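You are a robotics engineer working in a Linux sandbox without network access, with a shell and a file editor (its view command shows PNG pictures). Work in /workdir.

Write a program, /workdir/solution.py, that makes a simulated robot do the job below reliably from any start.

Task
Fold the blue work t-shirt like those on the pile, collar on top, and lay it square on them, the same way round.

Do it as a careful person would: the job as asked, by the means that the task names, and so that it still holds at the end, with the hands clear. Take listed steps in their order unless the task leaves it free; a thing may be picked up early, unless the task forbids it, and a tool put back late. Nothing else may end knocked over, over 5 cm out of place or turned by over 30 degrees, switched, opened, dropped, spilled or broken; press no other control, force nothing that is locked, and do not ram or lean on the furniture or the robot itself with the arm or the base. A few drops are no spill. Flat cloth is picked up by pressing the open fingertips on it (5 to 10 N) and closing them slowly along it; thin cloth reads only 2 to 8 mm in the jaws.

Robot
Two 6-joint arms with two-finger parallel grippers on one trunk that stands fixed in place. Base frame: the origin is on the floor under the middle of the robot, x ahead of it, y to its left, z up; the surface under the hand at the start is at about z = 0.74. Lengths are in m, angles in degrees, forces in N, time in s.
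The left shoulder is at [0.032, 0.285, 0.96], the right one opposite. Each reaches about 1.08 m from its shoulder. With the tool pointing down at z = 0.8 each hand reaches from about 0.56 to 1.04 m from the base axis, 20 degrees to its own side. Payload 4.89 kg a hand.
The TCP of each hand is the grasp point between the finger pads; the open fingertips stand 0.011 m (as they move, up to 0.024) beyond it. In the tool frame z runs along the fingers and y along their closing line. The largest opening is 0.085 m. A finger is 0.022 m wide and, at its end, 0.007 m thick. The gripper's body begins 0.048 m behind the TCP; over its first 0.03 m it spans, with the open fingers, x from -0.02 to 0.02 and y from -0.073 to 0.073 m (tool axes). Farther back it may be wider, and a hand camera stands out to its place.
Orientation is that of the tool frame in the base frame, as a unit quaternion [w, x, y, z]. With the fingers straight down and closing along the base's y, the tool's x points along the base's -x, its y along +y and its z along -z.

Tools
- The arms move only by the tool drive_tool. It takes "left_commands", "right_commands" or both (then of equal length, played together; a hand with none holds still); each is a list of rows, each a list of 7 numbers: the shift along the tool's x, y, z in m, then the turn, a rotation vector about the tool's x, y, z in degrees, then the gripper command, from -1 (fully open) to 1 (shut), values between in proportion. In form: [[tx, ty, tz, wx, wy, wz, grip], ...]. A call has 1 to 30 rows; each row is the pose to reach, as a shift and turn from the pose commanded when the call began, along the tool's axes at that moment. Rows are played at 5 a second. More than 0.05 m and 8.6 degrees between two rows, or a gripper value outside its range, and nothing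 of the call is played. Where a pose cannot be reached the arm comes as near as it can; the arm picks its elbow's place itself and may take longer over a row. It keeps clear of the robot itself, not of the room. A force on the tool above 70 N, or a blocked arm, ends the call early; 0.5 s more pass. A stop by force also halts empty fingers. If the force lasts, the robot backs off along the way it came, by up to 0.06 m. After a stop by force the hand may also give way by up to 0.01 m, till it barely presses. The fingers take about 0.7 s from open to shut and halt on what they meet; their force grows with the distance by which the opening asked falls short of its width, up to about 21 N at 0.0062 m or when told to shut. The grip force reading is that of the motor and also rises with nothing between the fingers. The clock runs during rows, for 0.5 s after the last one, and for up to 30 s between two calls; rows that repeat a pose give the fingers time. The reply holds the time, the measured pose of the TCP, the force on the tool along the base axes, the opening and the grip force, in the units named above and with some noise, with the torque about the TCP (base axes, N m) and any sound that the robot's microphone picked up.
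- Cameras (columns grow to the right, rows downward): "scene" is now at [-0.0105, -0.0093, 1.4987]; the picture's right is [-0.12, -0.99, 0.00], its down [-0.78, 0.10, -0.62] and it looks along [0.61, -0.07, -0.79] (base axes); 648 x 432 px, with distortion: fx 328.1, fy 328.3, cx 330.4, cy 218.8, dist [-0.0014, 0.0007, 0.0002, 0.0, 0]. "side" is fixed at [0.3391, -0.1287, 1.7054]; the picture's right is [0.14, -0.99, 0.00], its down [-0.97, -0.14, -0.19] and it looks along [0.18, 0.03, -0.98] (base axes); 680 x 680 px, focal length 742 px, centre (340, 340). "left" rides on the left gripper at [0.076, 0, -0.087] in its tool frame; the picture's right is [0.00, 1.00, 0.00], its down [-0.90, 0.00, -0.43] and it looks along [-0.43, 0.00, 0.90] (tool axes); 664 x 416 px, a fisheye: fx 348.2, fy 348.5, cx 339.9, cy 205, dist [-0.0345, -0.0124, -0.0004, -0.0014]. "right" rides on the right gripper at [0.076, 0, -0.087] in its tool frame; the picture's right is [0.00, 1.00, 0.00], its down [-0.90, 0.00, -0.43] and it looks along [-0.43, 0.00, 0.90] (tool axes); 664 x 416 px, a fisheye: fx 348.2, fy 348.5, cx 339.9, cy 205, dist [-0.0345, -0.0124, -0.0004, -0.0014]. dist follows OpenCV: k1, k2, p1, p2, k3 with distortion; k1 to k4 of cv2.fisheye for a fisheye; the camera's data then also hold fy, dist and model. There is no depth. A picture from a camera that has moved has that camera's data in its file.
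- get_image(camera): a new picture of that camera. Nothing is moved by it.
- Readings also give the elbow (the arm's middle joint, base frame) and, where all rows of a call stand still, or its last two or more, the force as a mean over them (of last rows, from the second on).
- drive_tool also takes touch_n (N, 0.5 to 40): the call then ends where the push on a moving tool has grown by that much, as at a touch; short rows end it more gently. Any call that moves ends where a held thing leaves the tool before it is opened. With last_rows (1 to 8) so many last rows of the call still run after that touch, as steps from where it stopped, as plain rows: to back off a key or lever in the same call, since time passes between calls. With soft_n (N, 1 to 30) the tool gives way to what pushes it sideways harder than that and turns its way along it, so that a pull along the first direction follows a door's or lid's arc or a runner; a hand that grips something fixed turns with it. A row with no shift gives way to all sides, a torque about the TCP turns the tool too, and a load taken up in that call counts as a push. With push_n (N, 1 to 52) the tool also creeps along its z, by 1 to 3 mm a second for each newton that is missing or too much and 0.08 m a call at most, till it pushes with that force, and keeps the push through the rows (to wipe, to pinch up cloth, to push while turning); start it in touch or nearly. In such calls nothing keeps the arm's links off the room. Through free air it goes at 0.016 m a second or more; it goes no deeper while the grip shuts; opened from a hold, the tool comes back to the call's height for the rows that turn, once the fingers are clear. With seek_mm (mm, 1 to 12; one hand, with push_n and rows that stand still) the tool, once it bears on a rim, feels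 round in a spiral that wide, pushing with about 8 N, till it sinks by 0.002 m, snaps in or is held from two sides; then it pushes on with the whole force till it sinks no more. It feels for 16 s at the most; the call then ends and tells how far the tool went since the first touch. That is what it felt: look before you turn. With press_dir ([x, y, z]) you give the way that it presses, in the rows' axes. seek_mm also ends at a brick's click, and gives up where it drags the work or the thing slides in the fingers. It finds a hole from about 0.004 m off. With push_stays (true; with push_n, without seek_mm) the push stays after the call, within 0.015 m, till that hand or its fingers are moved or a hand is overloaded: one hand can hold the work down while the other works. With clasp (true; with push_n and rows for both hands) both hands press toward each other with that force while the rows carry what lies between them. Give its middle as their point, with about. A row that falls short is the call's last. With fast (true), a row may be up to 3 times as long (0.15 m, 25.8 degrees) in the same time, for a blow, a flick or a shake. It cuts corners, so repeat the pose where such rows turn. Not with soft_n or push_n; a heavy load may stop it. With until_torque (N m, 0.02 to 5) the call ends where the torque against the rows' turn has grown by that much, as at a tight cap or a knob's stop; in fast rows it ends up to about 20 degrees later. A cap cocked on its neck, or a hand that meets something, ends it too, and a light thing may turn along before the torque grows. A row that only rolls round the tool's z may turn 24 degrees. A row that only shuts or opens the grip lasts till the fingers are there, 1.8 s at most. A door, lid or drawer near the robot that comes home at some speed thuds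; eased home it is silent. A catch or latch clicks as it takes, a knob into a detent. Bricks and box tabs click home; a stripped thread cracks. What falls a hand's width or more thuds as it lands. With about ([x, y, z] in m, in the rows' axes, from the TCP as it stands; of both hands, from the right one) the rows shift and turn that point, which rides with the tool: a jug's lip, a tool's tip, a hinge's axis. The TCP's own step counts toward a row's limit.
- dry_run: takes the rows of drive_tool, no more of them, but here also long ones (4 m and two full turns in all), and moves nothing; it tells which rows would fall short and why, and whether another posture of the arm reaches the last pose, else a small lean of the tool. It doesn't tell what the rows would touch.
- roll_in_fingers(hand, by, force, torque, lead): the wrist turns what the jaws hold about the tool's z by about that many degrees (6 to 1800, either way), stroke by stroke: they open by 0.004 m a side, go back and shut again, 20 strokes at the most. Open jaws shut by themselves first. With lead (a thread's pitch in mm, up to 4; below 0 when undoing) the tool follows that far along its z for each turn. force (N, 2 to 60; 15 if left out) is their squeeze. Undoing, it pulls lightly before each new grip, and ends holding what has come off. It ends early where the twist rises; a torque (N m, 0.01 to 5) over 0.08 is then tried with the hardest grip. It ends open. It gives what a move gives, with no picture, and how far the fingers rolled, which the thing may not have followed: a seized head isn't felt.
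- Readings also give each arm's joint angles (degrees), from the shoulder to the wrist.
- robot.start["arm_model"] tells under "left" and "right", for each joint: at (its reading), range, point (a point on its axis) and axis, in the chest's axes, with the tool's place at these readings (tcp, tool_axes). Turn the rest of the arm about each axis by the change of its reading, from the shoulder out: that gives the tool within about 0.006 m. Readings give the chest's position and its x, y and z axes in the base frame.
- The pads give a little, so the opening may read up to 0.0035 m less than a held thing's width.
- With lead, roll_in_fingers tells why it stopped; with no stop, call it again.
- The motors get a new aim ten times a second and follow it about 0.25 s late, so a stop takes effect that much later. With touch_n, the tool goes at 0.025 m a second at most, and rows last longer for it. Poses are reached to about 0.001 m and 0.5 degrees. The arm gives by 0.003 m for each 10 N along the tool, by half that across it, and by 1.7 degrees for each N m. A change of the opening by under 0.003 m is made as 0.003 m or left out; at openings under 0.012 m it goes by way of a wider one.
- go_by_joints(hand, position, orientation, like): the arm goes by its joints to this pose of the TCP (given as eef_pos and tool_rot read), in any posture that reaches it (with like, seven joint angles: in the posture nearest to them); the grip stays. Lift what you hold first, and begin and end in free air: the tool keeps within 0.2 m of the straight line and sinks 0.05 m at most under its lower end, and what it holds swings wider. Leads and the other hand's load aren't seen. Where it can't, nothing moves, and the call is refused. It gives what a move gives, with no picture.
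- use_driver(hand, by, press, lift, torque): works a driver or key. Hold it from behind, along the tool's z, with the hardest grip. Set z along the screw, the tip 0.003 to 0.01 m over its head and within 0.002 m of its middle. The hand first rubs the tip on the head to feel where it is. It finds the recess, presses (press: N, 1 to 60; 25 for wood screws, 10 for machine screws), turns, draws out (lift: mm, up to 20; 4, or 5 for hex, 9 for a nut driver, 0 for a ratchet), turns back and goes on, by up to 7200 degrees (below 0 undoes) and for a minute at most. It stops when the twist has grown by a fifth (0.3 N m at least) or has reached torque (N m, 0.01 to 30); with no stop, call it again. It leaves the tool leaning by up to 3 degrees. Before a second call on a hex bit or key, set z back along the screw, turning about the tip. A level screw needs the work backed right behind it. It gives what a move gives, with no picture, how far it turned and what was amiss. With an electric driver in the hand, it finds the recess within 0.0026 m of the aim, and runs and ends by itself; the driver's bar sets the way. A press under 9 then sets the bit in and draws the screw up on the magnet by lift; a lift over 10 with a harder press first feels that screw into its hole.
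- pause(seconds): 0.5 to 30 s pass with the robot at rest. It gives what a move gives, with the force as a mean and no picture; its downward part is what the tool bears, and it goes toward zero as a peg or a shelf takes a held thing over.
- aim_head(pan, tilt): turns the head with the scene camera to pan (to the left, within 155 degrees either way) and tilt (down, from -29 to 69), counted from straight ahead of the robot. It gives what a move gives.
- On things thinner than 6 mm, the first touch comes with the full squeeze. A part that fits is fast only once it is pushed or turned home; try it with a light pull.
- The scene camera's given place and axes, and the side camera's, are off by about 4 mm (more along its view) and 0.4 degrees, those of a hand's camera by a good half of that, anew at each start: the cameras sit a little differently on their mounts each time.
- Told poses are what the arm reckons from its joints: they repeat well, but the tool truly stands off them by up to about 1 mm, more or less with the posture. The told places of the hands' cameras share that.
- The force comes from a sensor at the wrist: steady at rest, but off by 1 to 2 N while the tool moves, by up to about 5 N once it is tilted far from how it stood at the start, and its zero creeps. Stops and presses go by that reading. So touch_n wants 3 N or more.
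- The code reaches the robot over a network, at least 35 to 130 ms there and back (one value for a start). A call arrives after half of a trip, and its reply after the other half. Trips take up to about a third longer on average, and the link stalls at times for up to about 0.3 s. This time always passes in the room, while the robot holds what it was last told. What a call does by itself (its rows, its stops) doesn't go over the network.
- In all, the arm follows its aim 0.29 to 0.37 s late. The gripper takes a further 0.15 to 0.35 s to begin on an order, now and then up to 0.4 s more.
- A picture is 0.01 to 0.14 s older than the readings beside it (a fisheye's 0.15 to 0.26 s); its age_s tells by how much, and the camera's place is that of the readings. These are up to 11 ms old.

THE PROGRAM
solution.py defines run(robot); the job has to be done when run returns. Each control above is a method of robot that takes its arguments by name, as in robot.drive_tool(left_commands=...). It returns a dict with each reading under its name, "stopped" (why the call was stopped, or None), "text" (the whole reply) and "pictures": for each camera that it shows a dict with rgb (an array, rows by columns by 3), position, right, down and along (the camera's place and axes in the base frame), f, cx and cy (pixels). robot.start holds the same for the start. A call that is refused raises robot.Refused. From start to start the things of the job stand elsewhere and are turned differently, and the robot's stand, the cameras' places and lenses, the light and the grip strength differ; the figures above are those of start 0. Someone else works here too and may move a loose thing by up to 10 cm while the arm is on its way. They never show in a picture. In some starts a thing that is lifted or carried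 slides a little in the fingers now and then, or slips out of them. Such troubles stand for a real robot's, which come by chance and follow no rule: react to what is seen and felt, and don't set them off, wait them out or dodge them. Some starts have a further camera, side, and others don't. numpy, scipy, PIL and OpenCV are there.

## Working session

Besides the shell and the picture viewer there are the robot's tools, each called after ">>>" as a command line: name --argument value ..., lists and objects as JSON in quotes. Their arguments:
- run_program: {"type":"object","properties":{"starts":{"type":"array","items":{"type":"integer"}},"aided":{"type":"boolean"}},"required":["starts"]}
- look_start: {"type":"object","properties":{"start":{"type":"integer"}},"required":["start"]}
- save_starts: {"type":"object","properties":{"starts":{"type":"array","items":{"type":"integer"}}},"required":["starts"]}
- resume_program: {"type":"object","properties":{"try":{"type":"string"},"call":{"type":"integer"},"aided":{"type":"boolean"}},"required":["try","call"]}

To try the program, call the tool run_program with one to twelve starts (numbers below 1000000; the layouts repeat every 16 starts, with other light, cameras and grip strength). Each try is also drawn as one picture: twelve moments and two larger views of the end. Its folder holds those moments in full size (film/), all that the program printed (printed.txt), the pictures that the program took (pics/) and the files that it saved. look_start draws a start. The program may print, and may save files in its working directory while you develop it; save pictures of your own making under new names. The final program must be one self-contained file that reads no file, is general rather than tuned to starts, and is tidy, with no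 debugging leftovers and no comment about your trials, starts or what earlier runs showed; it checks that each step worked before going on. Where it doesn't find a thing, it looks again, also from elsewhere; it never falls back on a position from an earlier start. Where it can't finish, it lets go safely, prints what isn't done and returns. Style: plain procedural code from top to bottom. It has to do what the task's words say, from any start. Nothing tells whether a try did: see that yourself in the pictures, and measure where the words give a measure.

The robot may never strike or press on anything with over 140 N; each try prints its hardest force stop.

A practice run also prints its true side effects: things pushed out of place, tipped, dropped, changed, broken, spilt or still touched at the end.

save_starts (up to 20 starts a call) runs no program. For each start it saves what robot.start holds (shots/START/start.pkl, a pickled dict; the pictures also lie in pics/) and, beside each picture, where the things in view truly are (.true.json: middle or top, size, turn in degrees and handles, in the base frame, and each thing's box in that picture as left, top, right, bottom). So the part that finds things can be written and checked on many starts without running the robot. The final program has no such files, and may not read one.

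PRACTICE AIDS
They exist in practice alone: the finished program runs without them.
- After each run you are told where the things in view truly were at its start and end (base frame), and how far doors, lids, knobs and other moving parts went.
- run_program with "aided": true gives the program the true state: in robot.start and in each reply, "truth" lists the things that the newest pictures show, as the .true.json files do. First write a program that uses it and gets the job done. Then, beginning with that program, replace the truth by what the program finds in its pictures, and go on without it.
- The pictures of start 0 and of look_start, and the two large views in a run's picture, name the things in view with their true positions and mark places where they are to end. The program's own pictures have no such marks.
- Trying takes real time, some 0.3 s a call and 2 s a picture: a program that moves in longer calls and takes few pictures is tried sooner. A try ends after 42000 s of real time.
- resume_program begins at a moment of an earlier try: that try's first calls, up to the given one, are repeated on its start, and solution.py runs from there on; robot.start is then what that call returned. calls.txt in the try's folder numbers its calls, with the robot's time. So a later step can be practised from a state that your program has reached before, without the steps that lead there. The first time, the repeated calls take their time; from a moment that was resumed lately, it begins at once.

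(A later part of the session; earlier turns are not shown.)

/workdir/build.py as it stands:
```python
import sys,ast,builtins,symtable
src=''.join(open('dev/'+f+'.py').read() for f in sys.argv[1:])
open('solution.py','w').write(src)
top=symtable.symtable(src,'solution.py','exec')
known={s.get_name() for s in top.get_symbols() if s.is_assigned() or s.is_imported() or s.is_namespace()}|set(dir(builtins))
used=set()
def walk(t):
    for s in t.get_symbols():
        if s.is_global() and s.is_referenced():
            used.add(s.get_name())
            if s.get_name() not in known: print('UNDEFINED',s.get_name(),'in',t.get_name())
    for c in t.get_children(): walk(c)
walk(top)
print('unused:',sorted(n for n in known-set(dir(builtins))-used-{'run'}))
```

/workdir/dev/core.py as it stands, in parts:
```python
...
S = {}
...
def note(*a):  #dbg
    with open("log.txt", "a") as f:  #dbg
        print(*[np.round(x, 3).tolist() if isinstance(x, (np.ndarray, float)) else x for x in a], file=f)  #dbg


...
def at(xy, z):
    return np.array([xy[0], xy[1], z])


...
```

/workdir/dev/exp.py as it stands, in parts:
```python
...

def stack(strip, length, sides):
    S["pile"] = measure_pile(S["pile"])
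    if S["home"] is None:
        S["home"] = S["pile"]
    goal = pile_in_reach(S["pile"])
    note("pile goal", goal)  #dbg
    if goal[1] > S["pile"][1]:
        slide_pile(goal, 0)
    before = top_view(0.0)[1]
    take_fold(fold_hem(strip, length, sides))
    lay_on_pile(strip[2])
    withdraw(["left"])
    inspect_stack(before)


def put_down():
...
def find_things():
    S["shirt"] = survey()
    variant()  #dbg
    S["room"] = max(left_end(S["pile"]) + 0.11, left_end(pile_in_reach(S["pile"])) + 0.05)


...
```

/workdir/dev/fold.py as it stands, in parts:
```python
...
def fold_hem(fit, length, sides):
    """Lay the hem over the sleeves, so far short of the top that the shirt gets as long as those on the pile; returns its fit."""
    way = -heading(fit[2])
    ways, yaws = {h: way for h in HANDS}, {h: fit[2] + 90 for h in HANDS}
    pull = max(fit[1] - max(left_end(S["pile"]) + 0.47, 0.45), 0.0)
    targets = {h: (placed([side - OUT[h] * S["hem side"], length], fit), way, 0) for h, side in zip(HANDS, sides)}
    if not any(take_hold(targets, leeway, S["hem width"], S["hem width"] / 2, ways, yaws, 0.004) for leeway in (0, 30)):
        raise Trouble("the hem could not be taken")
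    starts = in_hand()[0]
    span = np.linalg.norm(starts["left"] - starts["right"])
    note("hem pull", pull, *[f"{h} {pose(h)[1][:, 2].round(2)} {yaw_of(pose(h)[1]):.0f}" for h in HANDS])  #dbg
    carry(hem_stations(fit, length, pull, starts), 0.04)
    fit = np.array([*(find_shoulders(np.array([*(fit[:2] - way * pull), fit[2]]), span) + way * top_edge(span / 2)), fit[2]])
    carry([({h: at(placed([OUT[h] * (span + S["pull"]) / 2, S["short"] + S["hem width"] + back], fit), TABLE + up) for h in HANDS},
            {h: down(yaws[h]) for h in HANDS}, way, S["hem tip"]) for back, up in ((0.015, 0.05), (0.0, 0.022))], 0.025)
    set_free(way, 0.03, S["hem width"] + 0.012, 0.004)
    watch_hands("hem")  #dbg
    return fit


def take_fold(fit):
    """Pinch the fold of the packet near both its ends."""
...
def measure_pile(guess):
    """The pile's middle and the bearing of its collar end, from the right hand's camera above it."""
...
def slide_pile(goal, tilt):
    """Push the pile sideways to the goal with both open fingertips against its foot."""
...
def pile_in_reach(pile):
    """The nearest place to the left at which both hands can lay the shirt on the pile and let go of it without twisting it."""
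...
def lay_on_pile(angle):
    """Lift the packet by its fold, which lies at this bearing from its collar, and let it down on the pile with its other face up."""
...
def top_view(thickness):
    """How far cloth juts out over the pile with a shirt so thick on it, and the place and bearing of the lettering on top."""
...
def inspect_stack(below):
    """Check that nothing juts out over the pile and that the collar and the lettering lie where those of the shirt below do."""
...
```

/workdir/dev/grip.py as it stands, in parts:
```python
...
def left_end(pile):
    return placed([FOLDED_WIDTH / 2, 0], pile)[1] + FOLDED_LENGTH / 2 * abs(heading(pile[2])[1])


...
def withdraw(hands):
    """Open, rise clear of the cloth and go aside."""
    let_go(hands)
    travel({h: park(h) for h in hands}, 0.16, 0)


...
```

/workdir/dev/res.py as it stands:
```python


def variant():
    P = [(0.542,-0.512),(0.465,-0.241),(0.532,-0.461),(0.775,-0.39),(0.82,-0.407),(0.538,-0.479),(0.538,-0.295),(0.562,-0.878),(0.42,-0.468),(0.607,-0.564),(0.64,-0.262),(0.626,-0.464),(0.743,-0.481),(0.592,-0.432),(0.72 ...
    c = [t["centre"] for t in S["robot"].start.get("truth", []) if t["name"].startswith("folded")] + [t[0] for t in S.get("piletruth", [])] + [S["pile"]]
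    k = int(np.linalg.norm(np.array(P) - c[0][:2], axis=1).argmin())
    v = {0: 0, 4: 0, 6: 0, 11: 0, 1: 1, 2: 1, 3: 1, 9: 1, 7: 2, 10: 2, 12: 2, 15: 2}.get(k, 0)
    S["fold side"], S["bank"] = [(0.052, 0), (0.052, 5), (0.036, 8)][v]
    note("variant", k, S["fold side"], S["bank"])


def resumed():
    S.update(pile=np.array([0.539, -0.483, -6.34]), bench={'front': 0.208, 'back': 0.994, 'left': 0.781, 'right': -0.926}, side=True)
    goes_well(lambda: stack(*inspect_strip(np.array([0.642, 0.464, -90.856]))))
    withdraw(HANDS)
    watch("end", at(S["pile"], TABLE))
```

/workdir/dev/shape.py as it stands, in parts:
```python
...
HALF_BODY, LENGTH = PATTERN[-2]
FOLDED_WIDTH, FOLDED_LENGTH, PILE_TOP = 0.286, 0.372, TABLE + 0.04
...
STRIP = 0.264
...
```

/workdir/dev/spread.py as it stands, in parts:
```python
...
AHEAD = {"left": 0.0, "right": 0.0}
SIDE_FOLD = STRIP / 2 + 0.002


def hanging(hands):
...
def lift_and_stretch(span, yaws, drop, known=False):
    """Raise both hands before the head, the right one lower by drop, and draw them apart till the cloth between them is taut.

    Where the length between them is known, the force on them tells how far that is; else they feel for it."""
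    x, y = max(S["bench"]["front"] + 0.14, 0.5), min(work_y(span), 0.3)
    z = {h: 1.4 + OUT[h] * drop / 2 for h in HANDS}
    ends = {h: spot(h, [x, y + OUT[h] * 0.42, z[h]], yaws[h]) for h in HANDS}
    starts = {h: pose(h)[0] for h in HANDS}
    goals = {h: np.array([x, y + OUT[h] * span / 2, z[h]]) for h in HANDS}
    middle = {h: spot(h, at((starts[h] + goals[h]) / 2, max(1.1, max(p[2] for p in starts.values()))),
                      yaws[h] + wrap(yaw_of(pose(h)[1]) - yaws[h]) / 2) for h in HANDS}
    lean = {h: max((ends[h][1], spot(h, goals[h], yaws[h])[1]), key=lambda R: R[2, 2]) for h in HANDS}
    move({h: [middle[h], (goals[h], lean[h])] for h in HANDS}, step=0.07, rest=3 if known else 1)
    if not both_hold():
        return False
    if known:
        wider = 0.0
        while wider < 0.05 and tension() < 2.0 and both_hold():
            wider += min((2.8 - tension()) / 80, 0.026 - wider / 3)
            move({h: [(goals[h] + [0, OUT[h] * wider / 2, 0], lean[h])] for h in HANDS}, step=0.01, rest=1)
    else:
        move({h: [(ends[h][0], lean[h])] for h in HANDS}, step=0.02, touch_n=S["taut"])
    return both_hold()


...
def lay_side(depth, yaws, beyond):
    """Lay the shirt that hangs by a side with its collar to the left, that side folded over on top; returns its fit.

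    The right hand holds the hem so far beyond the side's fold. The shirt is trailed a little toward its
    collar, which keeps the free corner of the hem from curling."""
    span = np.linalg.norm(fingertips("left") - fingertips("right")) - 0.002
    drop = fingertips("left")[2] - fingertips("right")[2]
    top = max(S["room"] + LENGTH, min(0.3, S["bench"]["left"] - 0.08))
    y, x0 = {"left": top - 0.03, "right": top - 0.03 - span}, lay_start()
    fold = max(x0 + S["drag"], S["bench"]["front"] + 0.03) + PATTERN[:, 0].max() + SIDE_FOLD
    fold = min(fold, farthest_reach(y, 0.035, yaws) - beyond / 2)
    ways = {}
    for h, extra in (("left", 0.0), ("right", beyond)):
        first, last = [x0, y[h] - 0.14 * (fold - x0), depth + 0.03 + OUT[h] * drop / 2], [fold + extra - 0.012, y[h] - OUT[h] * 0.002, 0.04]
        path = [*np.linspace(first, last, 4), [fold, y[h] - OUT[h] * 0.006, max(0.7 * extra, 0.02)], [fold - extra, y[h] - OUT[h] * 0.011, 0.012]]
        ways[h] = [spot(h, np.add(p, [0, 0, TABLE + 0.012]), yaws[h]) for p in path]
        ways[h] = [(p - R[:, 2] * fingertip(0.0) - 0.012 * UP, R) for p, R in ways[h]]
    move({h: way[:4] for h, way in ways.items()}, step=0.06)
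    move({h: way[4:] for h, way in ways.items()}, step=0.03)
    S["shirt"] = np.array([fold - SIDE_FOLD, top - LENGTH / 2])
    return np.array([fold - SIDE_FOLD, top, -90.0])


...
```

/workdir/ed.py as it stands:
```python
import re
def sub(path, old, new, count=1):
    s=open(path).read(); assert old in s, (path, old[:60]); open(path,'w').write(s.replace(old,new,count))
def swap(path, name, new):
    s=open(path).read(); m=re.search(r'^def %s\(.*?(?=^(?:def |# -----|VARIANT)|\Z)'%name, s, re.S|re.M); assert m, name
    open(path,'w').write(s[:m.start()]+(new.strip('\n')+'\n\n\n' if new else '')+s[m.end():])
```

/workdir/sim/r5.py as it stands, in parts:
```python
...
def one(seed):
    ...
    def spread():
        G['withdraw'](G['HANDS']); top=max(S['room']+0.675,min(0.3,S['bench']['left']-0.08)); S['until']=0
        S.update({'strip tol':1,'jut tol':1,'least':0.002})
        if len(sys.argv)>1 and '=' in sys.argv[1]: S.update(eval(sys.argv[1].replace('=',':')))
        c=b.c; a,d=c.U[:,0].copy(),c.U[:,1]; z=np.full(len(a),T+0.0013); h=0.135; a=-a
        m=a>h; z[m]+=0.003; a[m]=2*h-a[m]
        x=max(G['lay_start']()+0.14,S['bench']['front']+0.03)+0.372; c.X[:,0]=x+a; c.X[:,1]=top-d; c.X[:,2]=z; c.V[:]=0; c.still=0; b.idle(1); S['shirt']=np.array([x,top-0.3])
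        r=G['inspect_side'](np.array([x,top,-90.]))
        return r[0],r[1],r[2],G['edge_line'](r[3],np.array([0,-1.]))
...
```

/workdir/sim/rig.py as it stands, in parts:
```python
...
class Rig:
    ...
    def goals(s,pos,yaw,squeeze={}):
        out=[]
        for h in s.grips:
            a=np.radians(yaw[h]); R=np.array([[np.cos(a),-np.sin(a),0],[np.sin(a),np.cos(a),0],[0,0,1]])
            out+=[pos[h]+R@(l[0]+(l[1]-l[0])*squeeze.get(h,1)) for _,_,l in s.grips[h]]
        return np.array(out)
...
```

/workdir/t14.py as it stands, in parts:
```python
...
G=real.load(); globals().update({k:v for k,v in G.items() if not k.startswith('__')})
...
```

View /workdir/v/m0.png

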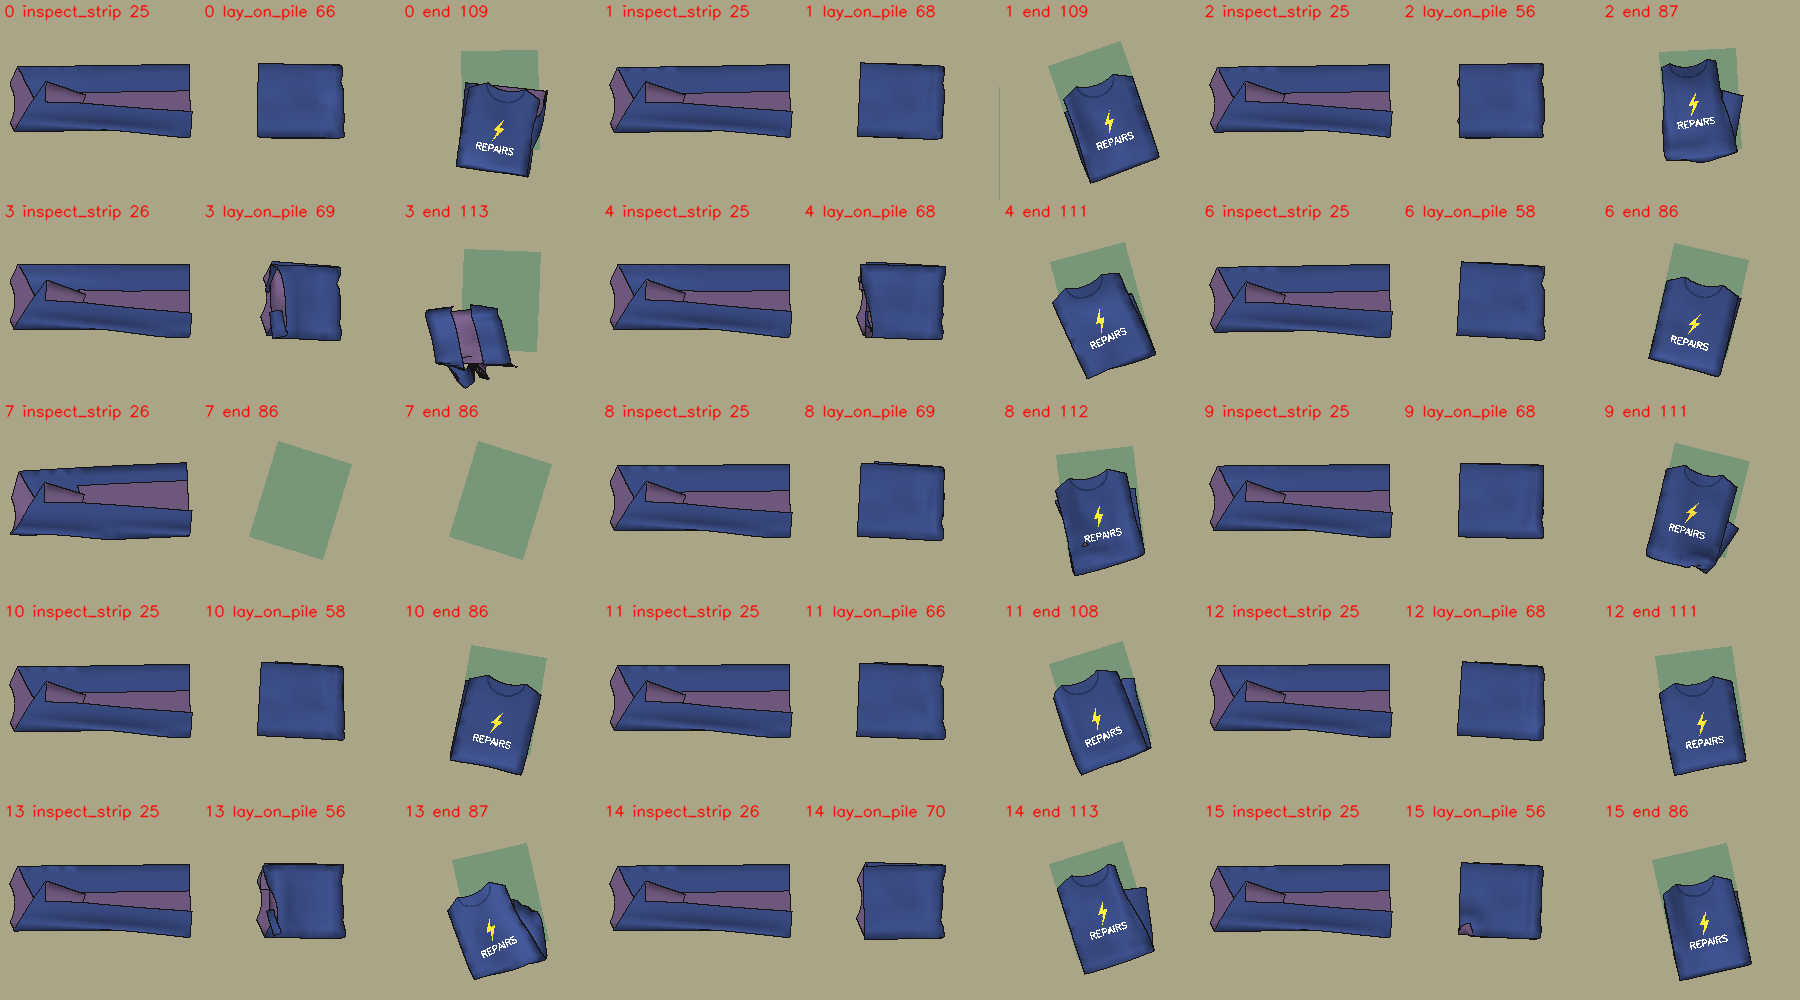

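```bash
cd /workdir && export OMP_NUM_THREADS=1 OPENBLAS_NUM_THREADS=1 && grep -h "pile goal" runs/032_start*/log.txt; PYTHONPATH=. python3 - <<'E'
from ed import sub, swap
swap('dev/exp.py','stack','''def stack(strip, length, sides):
    packet = fold_hem(strip, length, sides)
    S["pile"] = measure_pile(S["pile"])
    if S["home"] is None:
        S["home"] = S["pile"]
    goal = pile_in_reach(S["pile"])
    note("pile goal", goal)  #dbg
    if goal[1] > S["pile"][1]:
        slide_pile(goal, 0)
    before = top_view(0.0)[1]
    take_fold(packet)
    lay_on_pile(packet[2])
    withdraw(["left"])
    inspect_stack(before)
''')
sub('dev/exp.py','''    S["room"] = max(left_end(S["pile"]) + 0.11, left_end(pile_in_reach(S["pile"])) + 0.05)
''','''    S["room"] = left_end(pile_in_reach(S["pile"])) + FOLDED_LENGTH + 0.1
''')
sub('dev/spread.py','top = max(S["room"] + LENGTH, min(0.3, S["bench"]["left"] - 0.08))','top = max(left_end(S["pile"]) + 0.11 + LENGTH, S["room"], min(0.3, S["bench"]["left"] - 0.08))')
sub('dev/fold.py','max(left_end(S["pile"]) + 0.47, 0.45)','max(S["room"], 0.45)')
sub('sim/r5.py',"top=max(S['room']+0.675,min(","top=max(G['left_end'](S['pile'])+0.785,S['room'],min(")
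sub('dev/res.py','side=True)','side=True, room=0.2)')
E
grep -n '"room"' dev/*.py | cut -c1-160; python3 build.py core shape survey grip spread fold exp res && cd sim && timeout 560 python3 r5.py 0 1 2 3 4 6 7 8 9 10 11 12 13 14 15
```

```text
pile goal [0.542, -0.479, 5.0]
pile goal [0.535, -0.465, 2.507]
pile goal [0.776, -0.26, 13.078]
pile goal [0.824, -0.278, 22.0]
pile goal [0.541, -0.298, -12.962]
pile goal [0.566, -0.479, 14.0]
pile goal [0.61, -0.408, 4.858]
pile goal [0.629, -0.465, 16.838]
pile goal [0.731, -0.392, 22.0]
dev/exp.py:76:    S["room"] = left_end(pile_in_reach(S["pile"])) + FOLDED_LENGTH + 0.1
dev/fold.py:132:    pull = max(fit[1] - max(S["room"], 0.45), 0.0)
dev/spread.py:221:    top = max(left_end(S["pile"]) + 0.11 + LENGTH, S["room"], min(0.3, S["bench"]["left"] - 0.08))
unused: ['TIME_LIMIT']
0 t=112 real=26 [] ['pile goal [0.537, -0.445, 5.0]', 'banks -0.0 -0.0 [0.841, -0.27, -0.47] [-0.173, -0.015, -0.985]', 'TROUBLE the shirt does not lie square on the pile', 'TROUBLE the pile cannot be made out']
1 t=110 real=33 [] ['pile goal [0.464, -0.172, 19.0]', 'banks -0.0 -0.0 [-0.011, -0.451, -0.893] [-0.192, 0.026, -0.981]', 'TROUBLE the shirt does not lie square on the pile']
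2 t=89 real=24 [] ['pile goal [0.528, -0.461, 3.0]', 'banks -0.0 -0.0 [0.806, -0.381, -0.453] [-0.177, 0.078, -0.981]', 'TROUBLE the shirt does not lie square on the pile']
3 t=111 real=29 [] ['pile goal [0.771, -0.231, 14.0]', 'banks 0.0 0.0 [0.776, -0.241, -0.583] [0.462, 0.206, -0.863]', 'TROUBLE the shirt does not lie square on the pile']
4 t=118 real=28 [] ['pile goal [0.807, -0.249, 22.0]', 'banks 0.0 0.0 [0.883, -0.012, -0.47] [0.464, 0.187, -0.866]', 'TROUBLE the shirt does not lie square on the pile', 'TROUBLE the pile cannot be made out']
6 t=87 real=30 [] ['pile goal [0.535, -0.295, -13.0]', 'banks -0.0 -0.0 [0.381, -0.439, -0.814] [-0.169, 0.039, -0.985]', 'TROUBLE the shirt does not lie square on the pile']
7 t=31 real=8 [] ["no grasp {'left': (array([ 0.73501773, -0.38186945]), array([0.03172393, 0.", "no grasp {'left': (array([ 0.73501773, -0.38186945]), array([0.03172393, 0.", 'TROUBLE the hem could not be taken']
8 t=111 real=48 [] ['pile goal [0.416, -0.219, 7.0]', 'banks 0.0 -0.0 [-0.12, -0.359, -0.925] [-0.172, -0.021, -0.985]', 'TROUBLE the print does not show on top of the pile', 'TROUBLE the pile cannot be made out']
9 t=112 real=39 [] ['pile goal [0.602, -0.376, 5.0]', 'banks 0.0 -0.0 [0.726, -0.366, -0.583] [-0.007, 0.087, -0.996]', 'TROUBLE the shirt does not lie square on the pile']
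10 t=87 real=30 [] ['pile goal [0.636, -0.261, -10.0]', 'banks 0.0 0.0 [0.664, -0.431, -0.611] [0.024, 0.137, -0.99]', 'TROUBLE the shirt does not lie square on the pile']
11 t=110 real=24 [] ['pile goal [0.623, -0.393, 17.0]', 'banks -0.0 -0.0 [0.788, -0.117, -0.604] [0.0, -0.0, -1.0]', 'TROUBLE the shirt does not lie square on the pile']
12 t=110 real=28 [] ['pile goal [0.741, -0.321, 14.0]', 'banks 0.0 0.0 [0.874, -0.101, -0.476] [0.295, 0.217, -0.931]', 'TROUBLE the shirt does not lie square on the pile']
13 t=89 real=32 [] ['pile goal [0.588, -0.434, 13.0]', 'banks -10.0 0.0 [0.759, -0.338, -0.557] [-0.0, 0.0, -1.0]', 'TROUBLE the shirt does not lie square on the pile']
14 t=114 real=24 [] ['pile goal [0.725, -0.332, 16.889]', 'banks 0.0 0.0 [0.788, -0.121, -0.604] [0.166, 0.05, -0.985]', 'TROUBLE the shirt does not lie square on the pile']
15 t=88 real=31 [] ['pile goal [0.57, -0.374, 12.883]', 'banks 0.0 0.0 [0.532, -0.195, -0.824] [-0.031, 0.136, -0.99]', 'TROUBLE the shirt does not lie square on the pile']
```

```bash
cd /workdir && ls runs/032_start55 | grep -v pkl | tr '\n' ' '; grep -h "^strip \|^shoulders\|^pile \|hem pull" runs/032_start55/log.txt | cut -c1-200; cat > /tmp/a.py <<'E'
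import numpy as np
G={}; exec(open('/workdir/solution.py').read(),G); S=G['S']; S['bench']={'front':.31,'back':1.1,'left':.4}
for x in (0.65,0.72,0.78):
  for y in np.arange(-0.4,-0.19,0.02):
    ok=[t for t in range(-40,41,10) if all(G['reaches']('left',G['touching'](np.array([x,y]),G['down'](0,t),0.04,up),G['down'](0,t)) for up in (0,0.12))]
    print(x,round(y,2),ok)
E
python3 /tmp/a.py
```

```text
calls.txt d001_tip.png d002_tip.png d003_tip.png d004_tip.png d005_hem.png d006_collar.png d007_rough.png d008_front.png d009_flat.png d010_left_pulled.png d011_right_pulled.png d012_pulled.png d013_rolled.png d014_strip.png d015_pile.png d016_left_look.png d017_right_look.png d018_left_hem.png d019_right_hem.png d020_left_fold.png d021_right_fold.png d022_left_down.png d023_right_down.png d024_pile.png d025_collar.png d026_head_end.png d027_side_end.png film film.png log.txt pics printed.txt solution.py pile [0.556, -0.883, -18.435] bench {'front': 0.313, 'back': 1.114, 'left': 0.382, 'right': -1.349}
strip side 1 [(0.07, 0.112), (0.12, 0.117), (0.16, 0.114), (0.21, 0.11), (0.25, 0.109), (0.49, 0.113), (0.53, 0.113), (0.57, 0.113), (0.6, 0.113)]
strip side -1 [(0.07, -0.161), (0.12, -0.16), (0.16, -0.158), (0.21, -0.155), (0.25, -0.152), (0.3, -0.152), (0.53, -0.157), (0.57, -0.156), (0.6, -0.155)]
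strip [0.612, 0.411, -90.053] length 0.678 width 0.27
pile seen [0.566, -0.879, -17.182] 0.266 [([0.562, -0.878, 0.769], -17.0), ([0.576, -0.87, 0.749], -20.0)]
pile goal [0.566, -0.479, 14.0]
pile seen [0.562, -0.481, 16.921] 0.261 [([0.558, -0.482, 0.769], 17.0), ([0.572, -0.481, 0.749], 14.0)]
hem pull 0.0 left [ 0.35 -0.01 -0.94] 0 right [ 0.5  -0.   -0.87] -0
shoulders [0.726, 0.394] [0.499, 0.389] guess [0.612, 0.393]
pile seen [0.576, -0.869, -12.355] 0.304 [([0.579, -0.864, 0.769], -11.0), ([0.604, -0.846, 0.749], -13.0)]
0.65 -0.4 []
0.65 -0.38 []
0.65 -0.36 [40]
0.65 -0.34 [30, 40]
0.65 -0.32 [20, 30, 40]
0.65 -0.3 [20, 30, 40]
0.65 -0.28 [10, 20, 30, 40]
0.65 -0.26 [10, 20, 30, 40]
0.65 -0.24 [0, 10, 20, 30, 40]
0.65 -0.22 [0, 10, 20, 30, 40]
0.65 -0.2 [-10, 0, 10, 20, 30, 40]
0.72 -0.4 []
0.72 -0.38 []
0.72 -0.36 []
0.72 -0.34 []
0.72 -0.32 [40]
0.72 -0.3 [30, 40]
0.72 -0.28 [30, 40]
0.72 -0.26 [20, 30, 40]
0.72 -0.24 [20, 30, 40]
0.72 -0.22 [10, 20, 30, 40]
0.72 -0.2 [10, 20, 30, 40]
0.78 -0.4 []
0.78 -0.38 []
0.78 -0.36 []
0.78 -0.34 []
0.78 -0.32 []
0.78 -0.3 []
0.78 -0.28 [40]
0.78 -0.26 [40]
0.78 -0.24 [30, 40]
0.78 -0.22 [20, 30, 40]
0.78 -0.2 [20, 30, 40]
```

```bash
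cd /workdir && python3 -c "
import cv2,numpy as np
a=cv2.imread('runs/032_start55/d014_strip.png'); b=cv2.imread('runs/032_start55/d027_side_end.png'); c=cv2.imread('runs/032_start55/d026_head_end.png')
b=cv2.resize(b,(400,400)); c=cv2.resize(c,(600,400))
cv2.imwrite('v/m0.png',np.hstack([a,b,c]))"
```

```text
(no output)
```

View /workdir/v/m0.png

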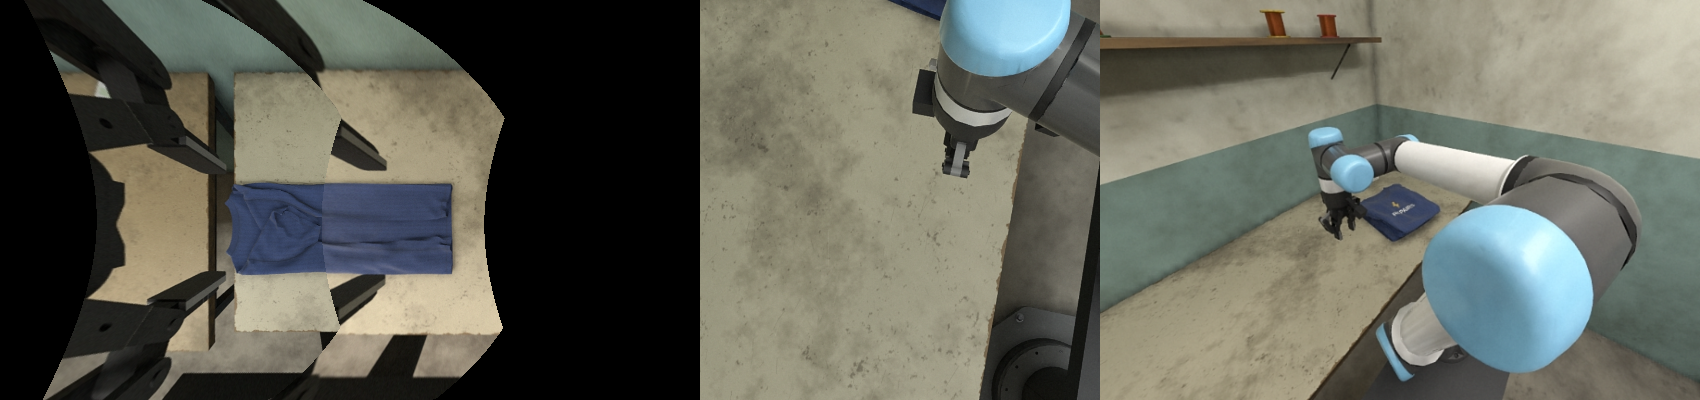

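```bash
cd /workdir && export OMP_NUM_THREADS=1 OPENBLAS_NUM_THREADS=1 && PYTHONPATH=. python3 - <<'E'
from ed import sub, swap
sub('dev/spread.py','top = max(left_end(S["pile"]) + 0.11 + LENGTH, S["room"], min(0.3, S["bench"]["left"] - 0.08))','top = max(max(left_end(S["pile"]) + 0.11, LEFT_HAND_LIMIT) + LENGTH, S["room"])')
sub('dev/spread.py','SIDE_FOLD = STRIP / 2 + 0.002\n','SIDE_FOLD = STRIP / 2 + 0.002\nLEFT_HAND_LIMIT = -0.25\n')
sub('sim/r5.py',"min(0.3,S['bench']['left']-0.08))","0.41)")
E
python3 build.py core shape survey grip spread fold exp res && cd sim && timeout 200 python3 r5.py 7 14; cat r1.py; timeout 370 python3 r1.py 0 7
```

```text
unused: ['TIME_LIMIT']
7 t=121 real=27 [] ['pile goal [0.56, -0.446, 5.0]', 'banks -20.0 -0.0 [0.655, -0.561, -0.507] [-0.012, 0.139, -0.99]', 'TROUBLE the shirt does not lie square on the pile', 'TROUBLE the pile cannot be made out']
14 t=117 real=26 [] ['pile goal [0.725, -0.332, 16.889]', 'banks -0.0 -0.0 [0.788, -0.121, -0.604] [0.166, 0.05, -0.985]', 'TROUBLE the shirt does not lie square on the pile', 'TROUBLE the pile cannot be made out']
from bot import *
import traceback
def one(seed):
    G,b,S=prepare(seed); t0=time.time()
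    for n in ('lay_end','inspect_side'): hook(G,n,after=lambda r,*a,n=n:b.snap(n,size=1.0,px=250))
    for n in ('inspect_strip','fold_hem'): hook(G,n,after=lambda r,*a,n=n:b.snap(n,size=0.75,px=250))
    try: G['run'](b)
    except Exception: b.warn.insert(0,traceback.format_exc()[-400:])
    b.snap('end',b.pile[:2],0.6,250); return b.film[-8:],f'{seed} t={b.t:.0f} lays={S["lays"]} real={time.time()-t0:.0f} {score(b)} {b.warn[:2]}'
batch(one,[int(a) for a in sys.argv[1:]],8)
Trouble: the shirt could not be opened up
Not done: the shirt does not lie neatly folded on the pile.
Trouble: the shirt could not be opened up
Not done: the shirt does not lie neatly folded on the pile.
0 t=415 lays=16 real=132 far +2.7 near -7.9 left +64.3 right -31.6 neck +21.1 fill 0.72 front 0.46 top 9.4 ['clearance -0.010 [0.63 0.25 1.02] [0.47 0.17 0.99] run>goes_well>fold_and_stack>spread_out>find_side>lift_and_stretch>move>play', 'clearance -0.016 [0.61 0.23 1.06] [0.48 0.13 1.04] run>goes_well>fold_and_stack>spread_out>find_side>lift_and_stretch>move>play']
7 t=412 lays=17 real=123 far -18.3 near +12.8 left +90.9 right -66.0 neck +95.3 fill nan front nan top 6.4 ['clearance -0.003 [ 0.49 -0.2   1.04] [ 0.56 -0.33  1.06] run>goes_well>fold_and_stack>spread_out>find_side>lift_and_stretch>move>play', 'clearance 0.001 [ 0.49 -0.16  1.1 ] [ 0.55 -0.29  1.1 ] run>goes_well>fold_and_stack>spread_out>find_side>lift_and_stretch>move>play']/workdir/sim/bot.py:165: RuntimeWarning: invalid value encountered in scalar divide
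  return f"far {100*(u.max()-.186):+.1f} near {100*(-u.min()-.186):+.1f} left {100*(v.max()-.143):+.1f} right {100*(-v.min()-.143):+.1f} neck {100*(n@[-np.sin(a),np.cos(a)]):+.1f} fill {m.sum()/np.prod(box[1]):.2f} front {(o[...,3]<0).sum()/m.sum():.2f} top {100*(c.X[:,2].max()-0.779):.1f}"
```

```bash
cd /workdir && grep -h "^hem?\|^hanging\|^side\|no shoulder\|no grasp" /tmp/s0/log.txt | cut -c1-170 | head -60
```

```text
hanging 0.748 280 0.0
hanging 0.368 137 0.704
hanging 0.784 0 0.0
hanging 0.376 188 0.746
hanging 0.812 0 0.0
hanging 0.264 21 0.64
hanging 0.58 0 0.0
hanging 0.212 4 0.645
hanging 0.324 0 0.616
hanging 0.648 156 0.315
hanging 0.256 81 0.677
hanging 0.62 0 0.309
hem? 0.313 0.028 0.099 [-0.07, -0.998] right False
hanging 0.248 24 0.637
hanging 0.56 0 0.402
hem? 0.31 0.038 0.07 [0.006, -1.0] right False
hanging 0.38 61 0.563
hanging 0.192 0 0.568
hanging 0.536 0 0.309
hem? 0.377 0.039 0.054 [0.23, -0.973] left False
hanging 0.288 0 0.597
hanging 0.5 52 0.269
hem? 0.478 0.1 0.099 [-0.148, -0.989] left False
hanging 0.288 0 0.568
```

View /workdir/v/m0.png

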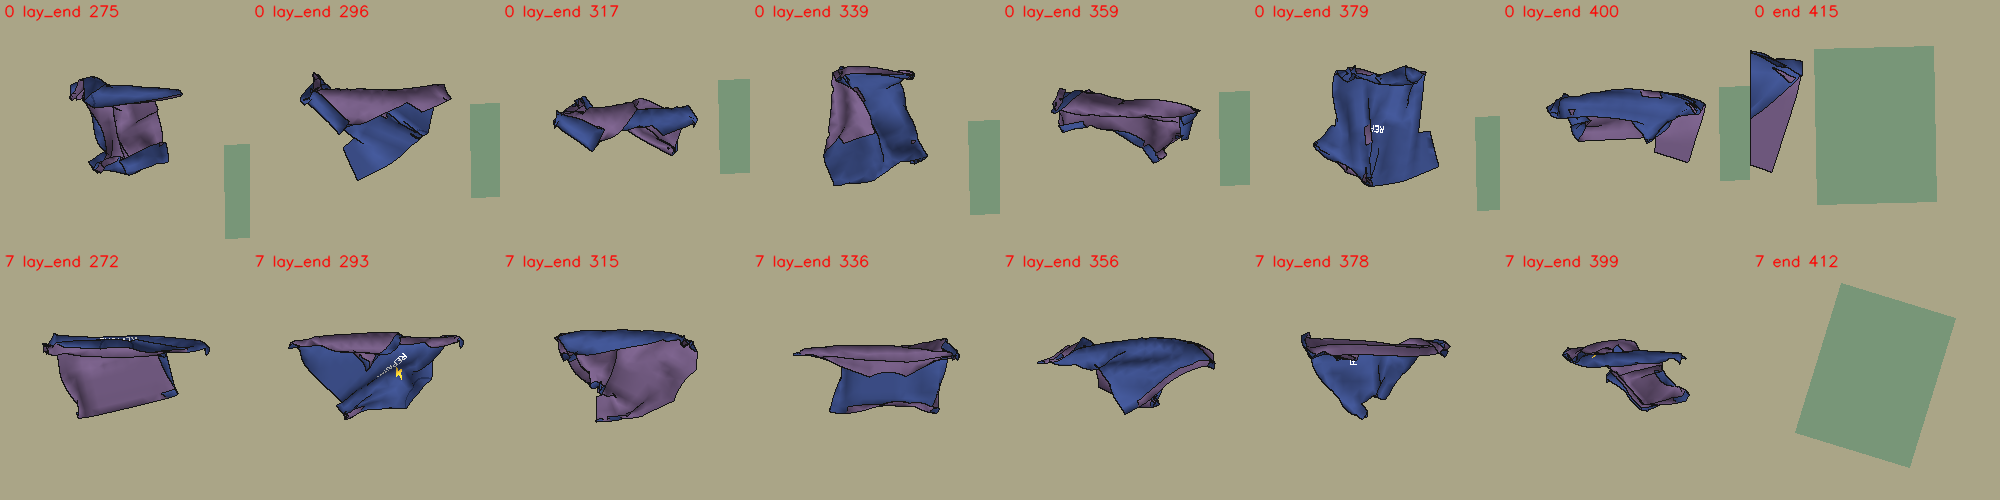

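```bash
cd /workdir/sim && export OMP_NUM_THREADS=1 OPENBLAS_NUM_THREADS=1 && sed -i 's/G,b,S=prepare(seed);/G,b,S=prepare(seed,**params(14));/' r1.py && timeout 570 python3 r1.py 0 7 2 3 2>&1 | cut -c1-420; for s in 0 7 2 3; do grep -h "^side\|TROUBLE" /tmp/s$s/log.txt | cut -c1-170; echo; done
```

```text
/workdir/sim/bot.py:165: RuntimeWarning: invalid value encountered in scalar divide
  return f"far {100*(u.max()-.186):+.1f} near {100*(-u.min()-.186):+.1f} left {100*(v.max()-.143):+.1f} right {100*(-v.min()-.143):+.1f} neck {100*(n@[-np.sin(a),np.cos(a)]):+.1f} fill {m.sum()/np.prod(box[1]):.2f} front {(o[...,3]<0).sum()/m.sum():.2f} top {100*(c.X[:,2].max()-0.779):.1f}"
Trouble: the shirt could not be opened up
Not done: the shirt does not lie neatly folded on the pile.
Trouble: the collar does not lie over that of the shirt below
Not done: the shirt does not lie neatly folded on the pile.
Trouble: the shirt could not be opened up
Not done: the shirt does not lie neatly folded on the pile.
Trouble: the shirt could not be opened up
Not done: the shirt does not lie neatly folded on the pile.
0 t=422 lays=16 real=125 far +38.7 near -11.0 left +58.5 right -34.8 neck +55.2 fill 0.86 front 0.80 top 2.8 []
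7 t=440 lays=17 real=114 far -10.4 near +21.7 left +94.8 right -80.5 neck +72.5 fill nan front nan top 6.4 []
2 t=261 lays=5 real=68 far -5.7 near +8.6 left +0.7 right +7.5 neck -1.3 fill 0.76 front 0.98 top 8.2 []
3 t=433 lays=16 real=126 far +8.6 near +1.0 left +44.2 right -40.8 neck +49.7 fill 0.45 front 0.13 top 12.6 ['clearance -0.002 [0.76 0.27 1.01] [0.66 0.16 0.99] run>goes_well>fold_and_stack>spread_out>find_side>lift_and_stretch>move>play', 'clearance -0.007 [0.75 0.25 1.06] [0.66 0.13 1.04] run>goes_well>fold_and_stack>spread_out>find_side>lift_and_stretch>move>play']
TROUBLE the shirt could not be opened up

TROUBLE the shirt could not be opened up

side [0.744, 0.467, -83.822] guess [0.78, 0.477, -90.0] faults [0.0, -0.107, 0.39, 0.618, 0.12] face True 0.001
side [0.831, 0.472, -92.722] guess [0.782, 0.477, -90.0] faults [0.168, -0.119, 0.607, -0.272, 0.36] face False 0.003
TROUBLE the collar does not lie over that of the shirt below

TROUBLE the shirt could not be opened up
```

```bash
cd /workdir && export OMP_NUM_THREADS=1 OPENBLAS_NUM_THREADS=1 && PYTHONPATH=. python3 - <<'E'
from ed import sub, swap
sub('dev/spread.py','at((starts[h] + goals[h]) / 2, max(1.1,','at(starts[h] + (goals[h] - starts[h]) * [0.5, 0.7, 0], max(1.1,')
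E
python3 build.py core shape survey grip spread fold exp res && cd sim && timeout 400 python3 r1.py 2 3 2>&1 | cut -c1-420
```

```text
unused: ['TIME_LIMIT']
/workdir/sim/bot.py:165: RuntimeWarning: invalid value encountered in scalar divide
  return f"far {100*(u.max()-.186):+.1f} near {100*(-u.min()-.186):+.1f} left {100*(v.max()-.143):+.1f} right {100*(-v.min()-.143):+.1f} neck {100*(n@[-np.sin(a),np.cos(a)]):+.1f} fill {m.sum()/np.prod(box[1]):.2f} front {(o[...,3]<0).sum()/m.sum():.2f} top {100*(c.X[:,2].max()-0.779):.1f}"
Trouble: the shirt could not be opened up
Not done: the shirt does not lie neatly folded on the pile.
2 t=447 lays=9 real=109 far +21.7 near -21.2 left +51.9 right -49.7 neck +59.7 fill nan front nan top 10.5 []
3 t=431 lays=17 real=114 far -3.3 near +3.2 left +56.2 right -41.8 neck +53.5 fill 1.12 front 1.00 top 12.5 ['clearance 0.002 [1.1  0.46 1.02] [0.57 0.25 0.85] run>goes_well>fold_and_stack>spread_out>find_side>next_grip>take_hold>pinch>move>play', 'clearance -0.002 [1.1  0.46 1.02] [0.57 0.24 0.84] run>goes_well>fold_and_stack>spread_out>find_side>next_grip>take_hold>pinch>move>play']
```

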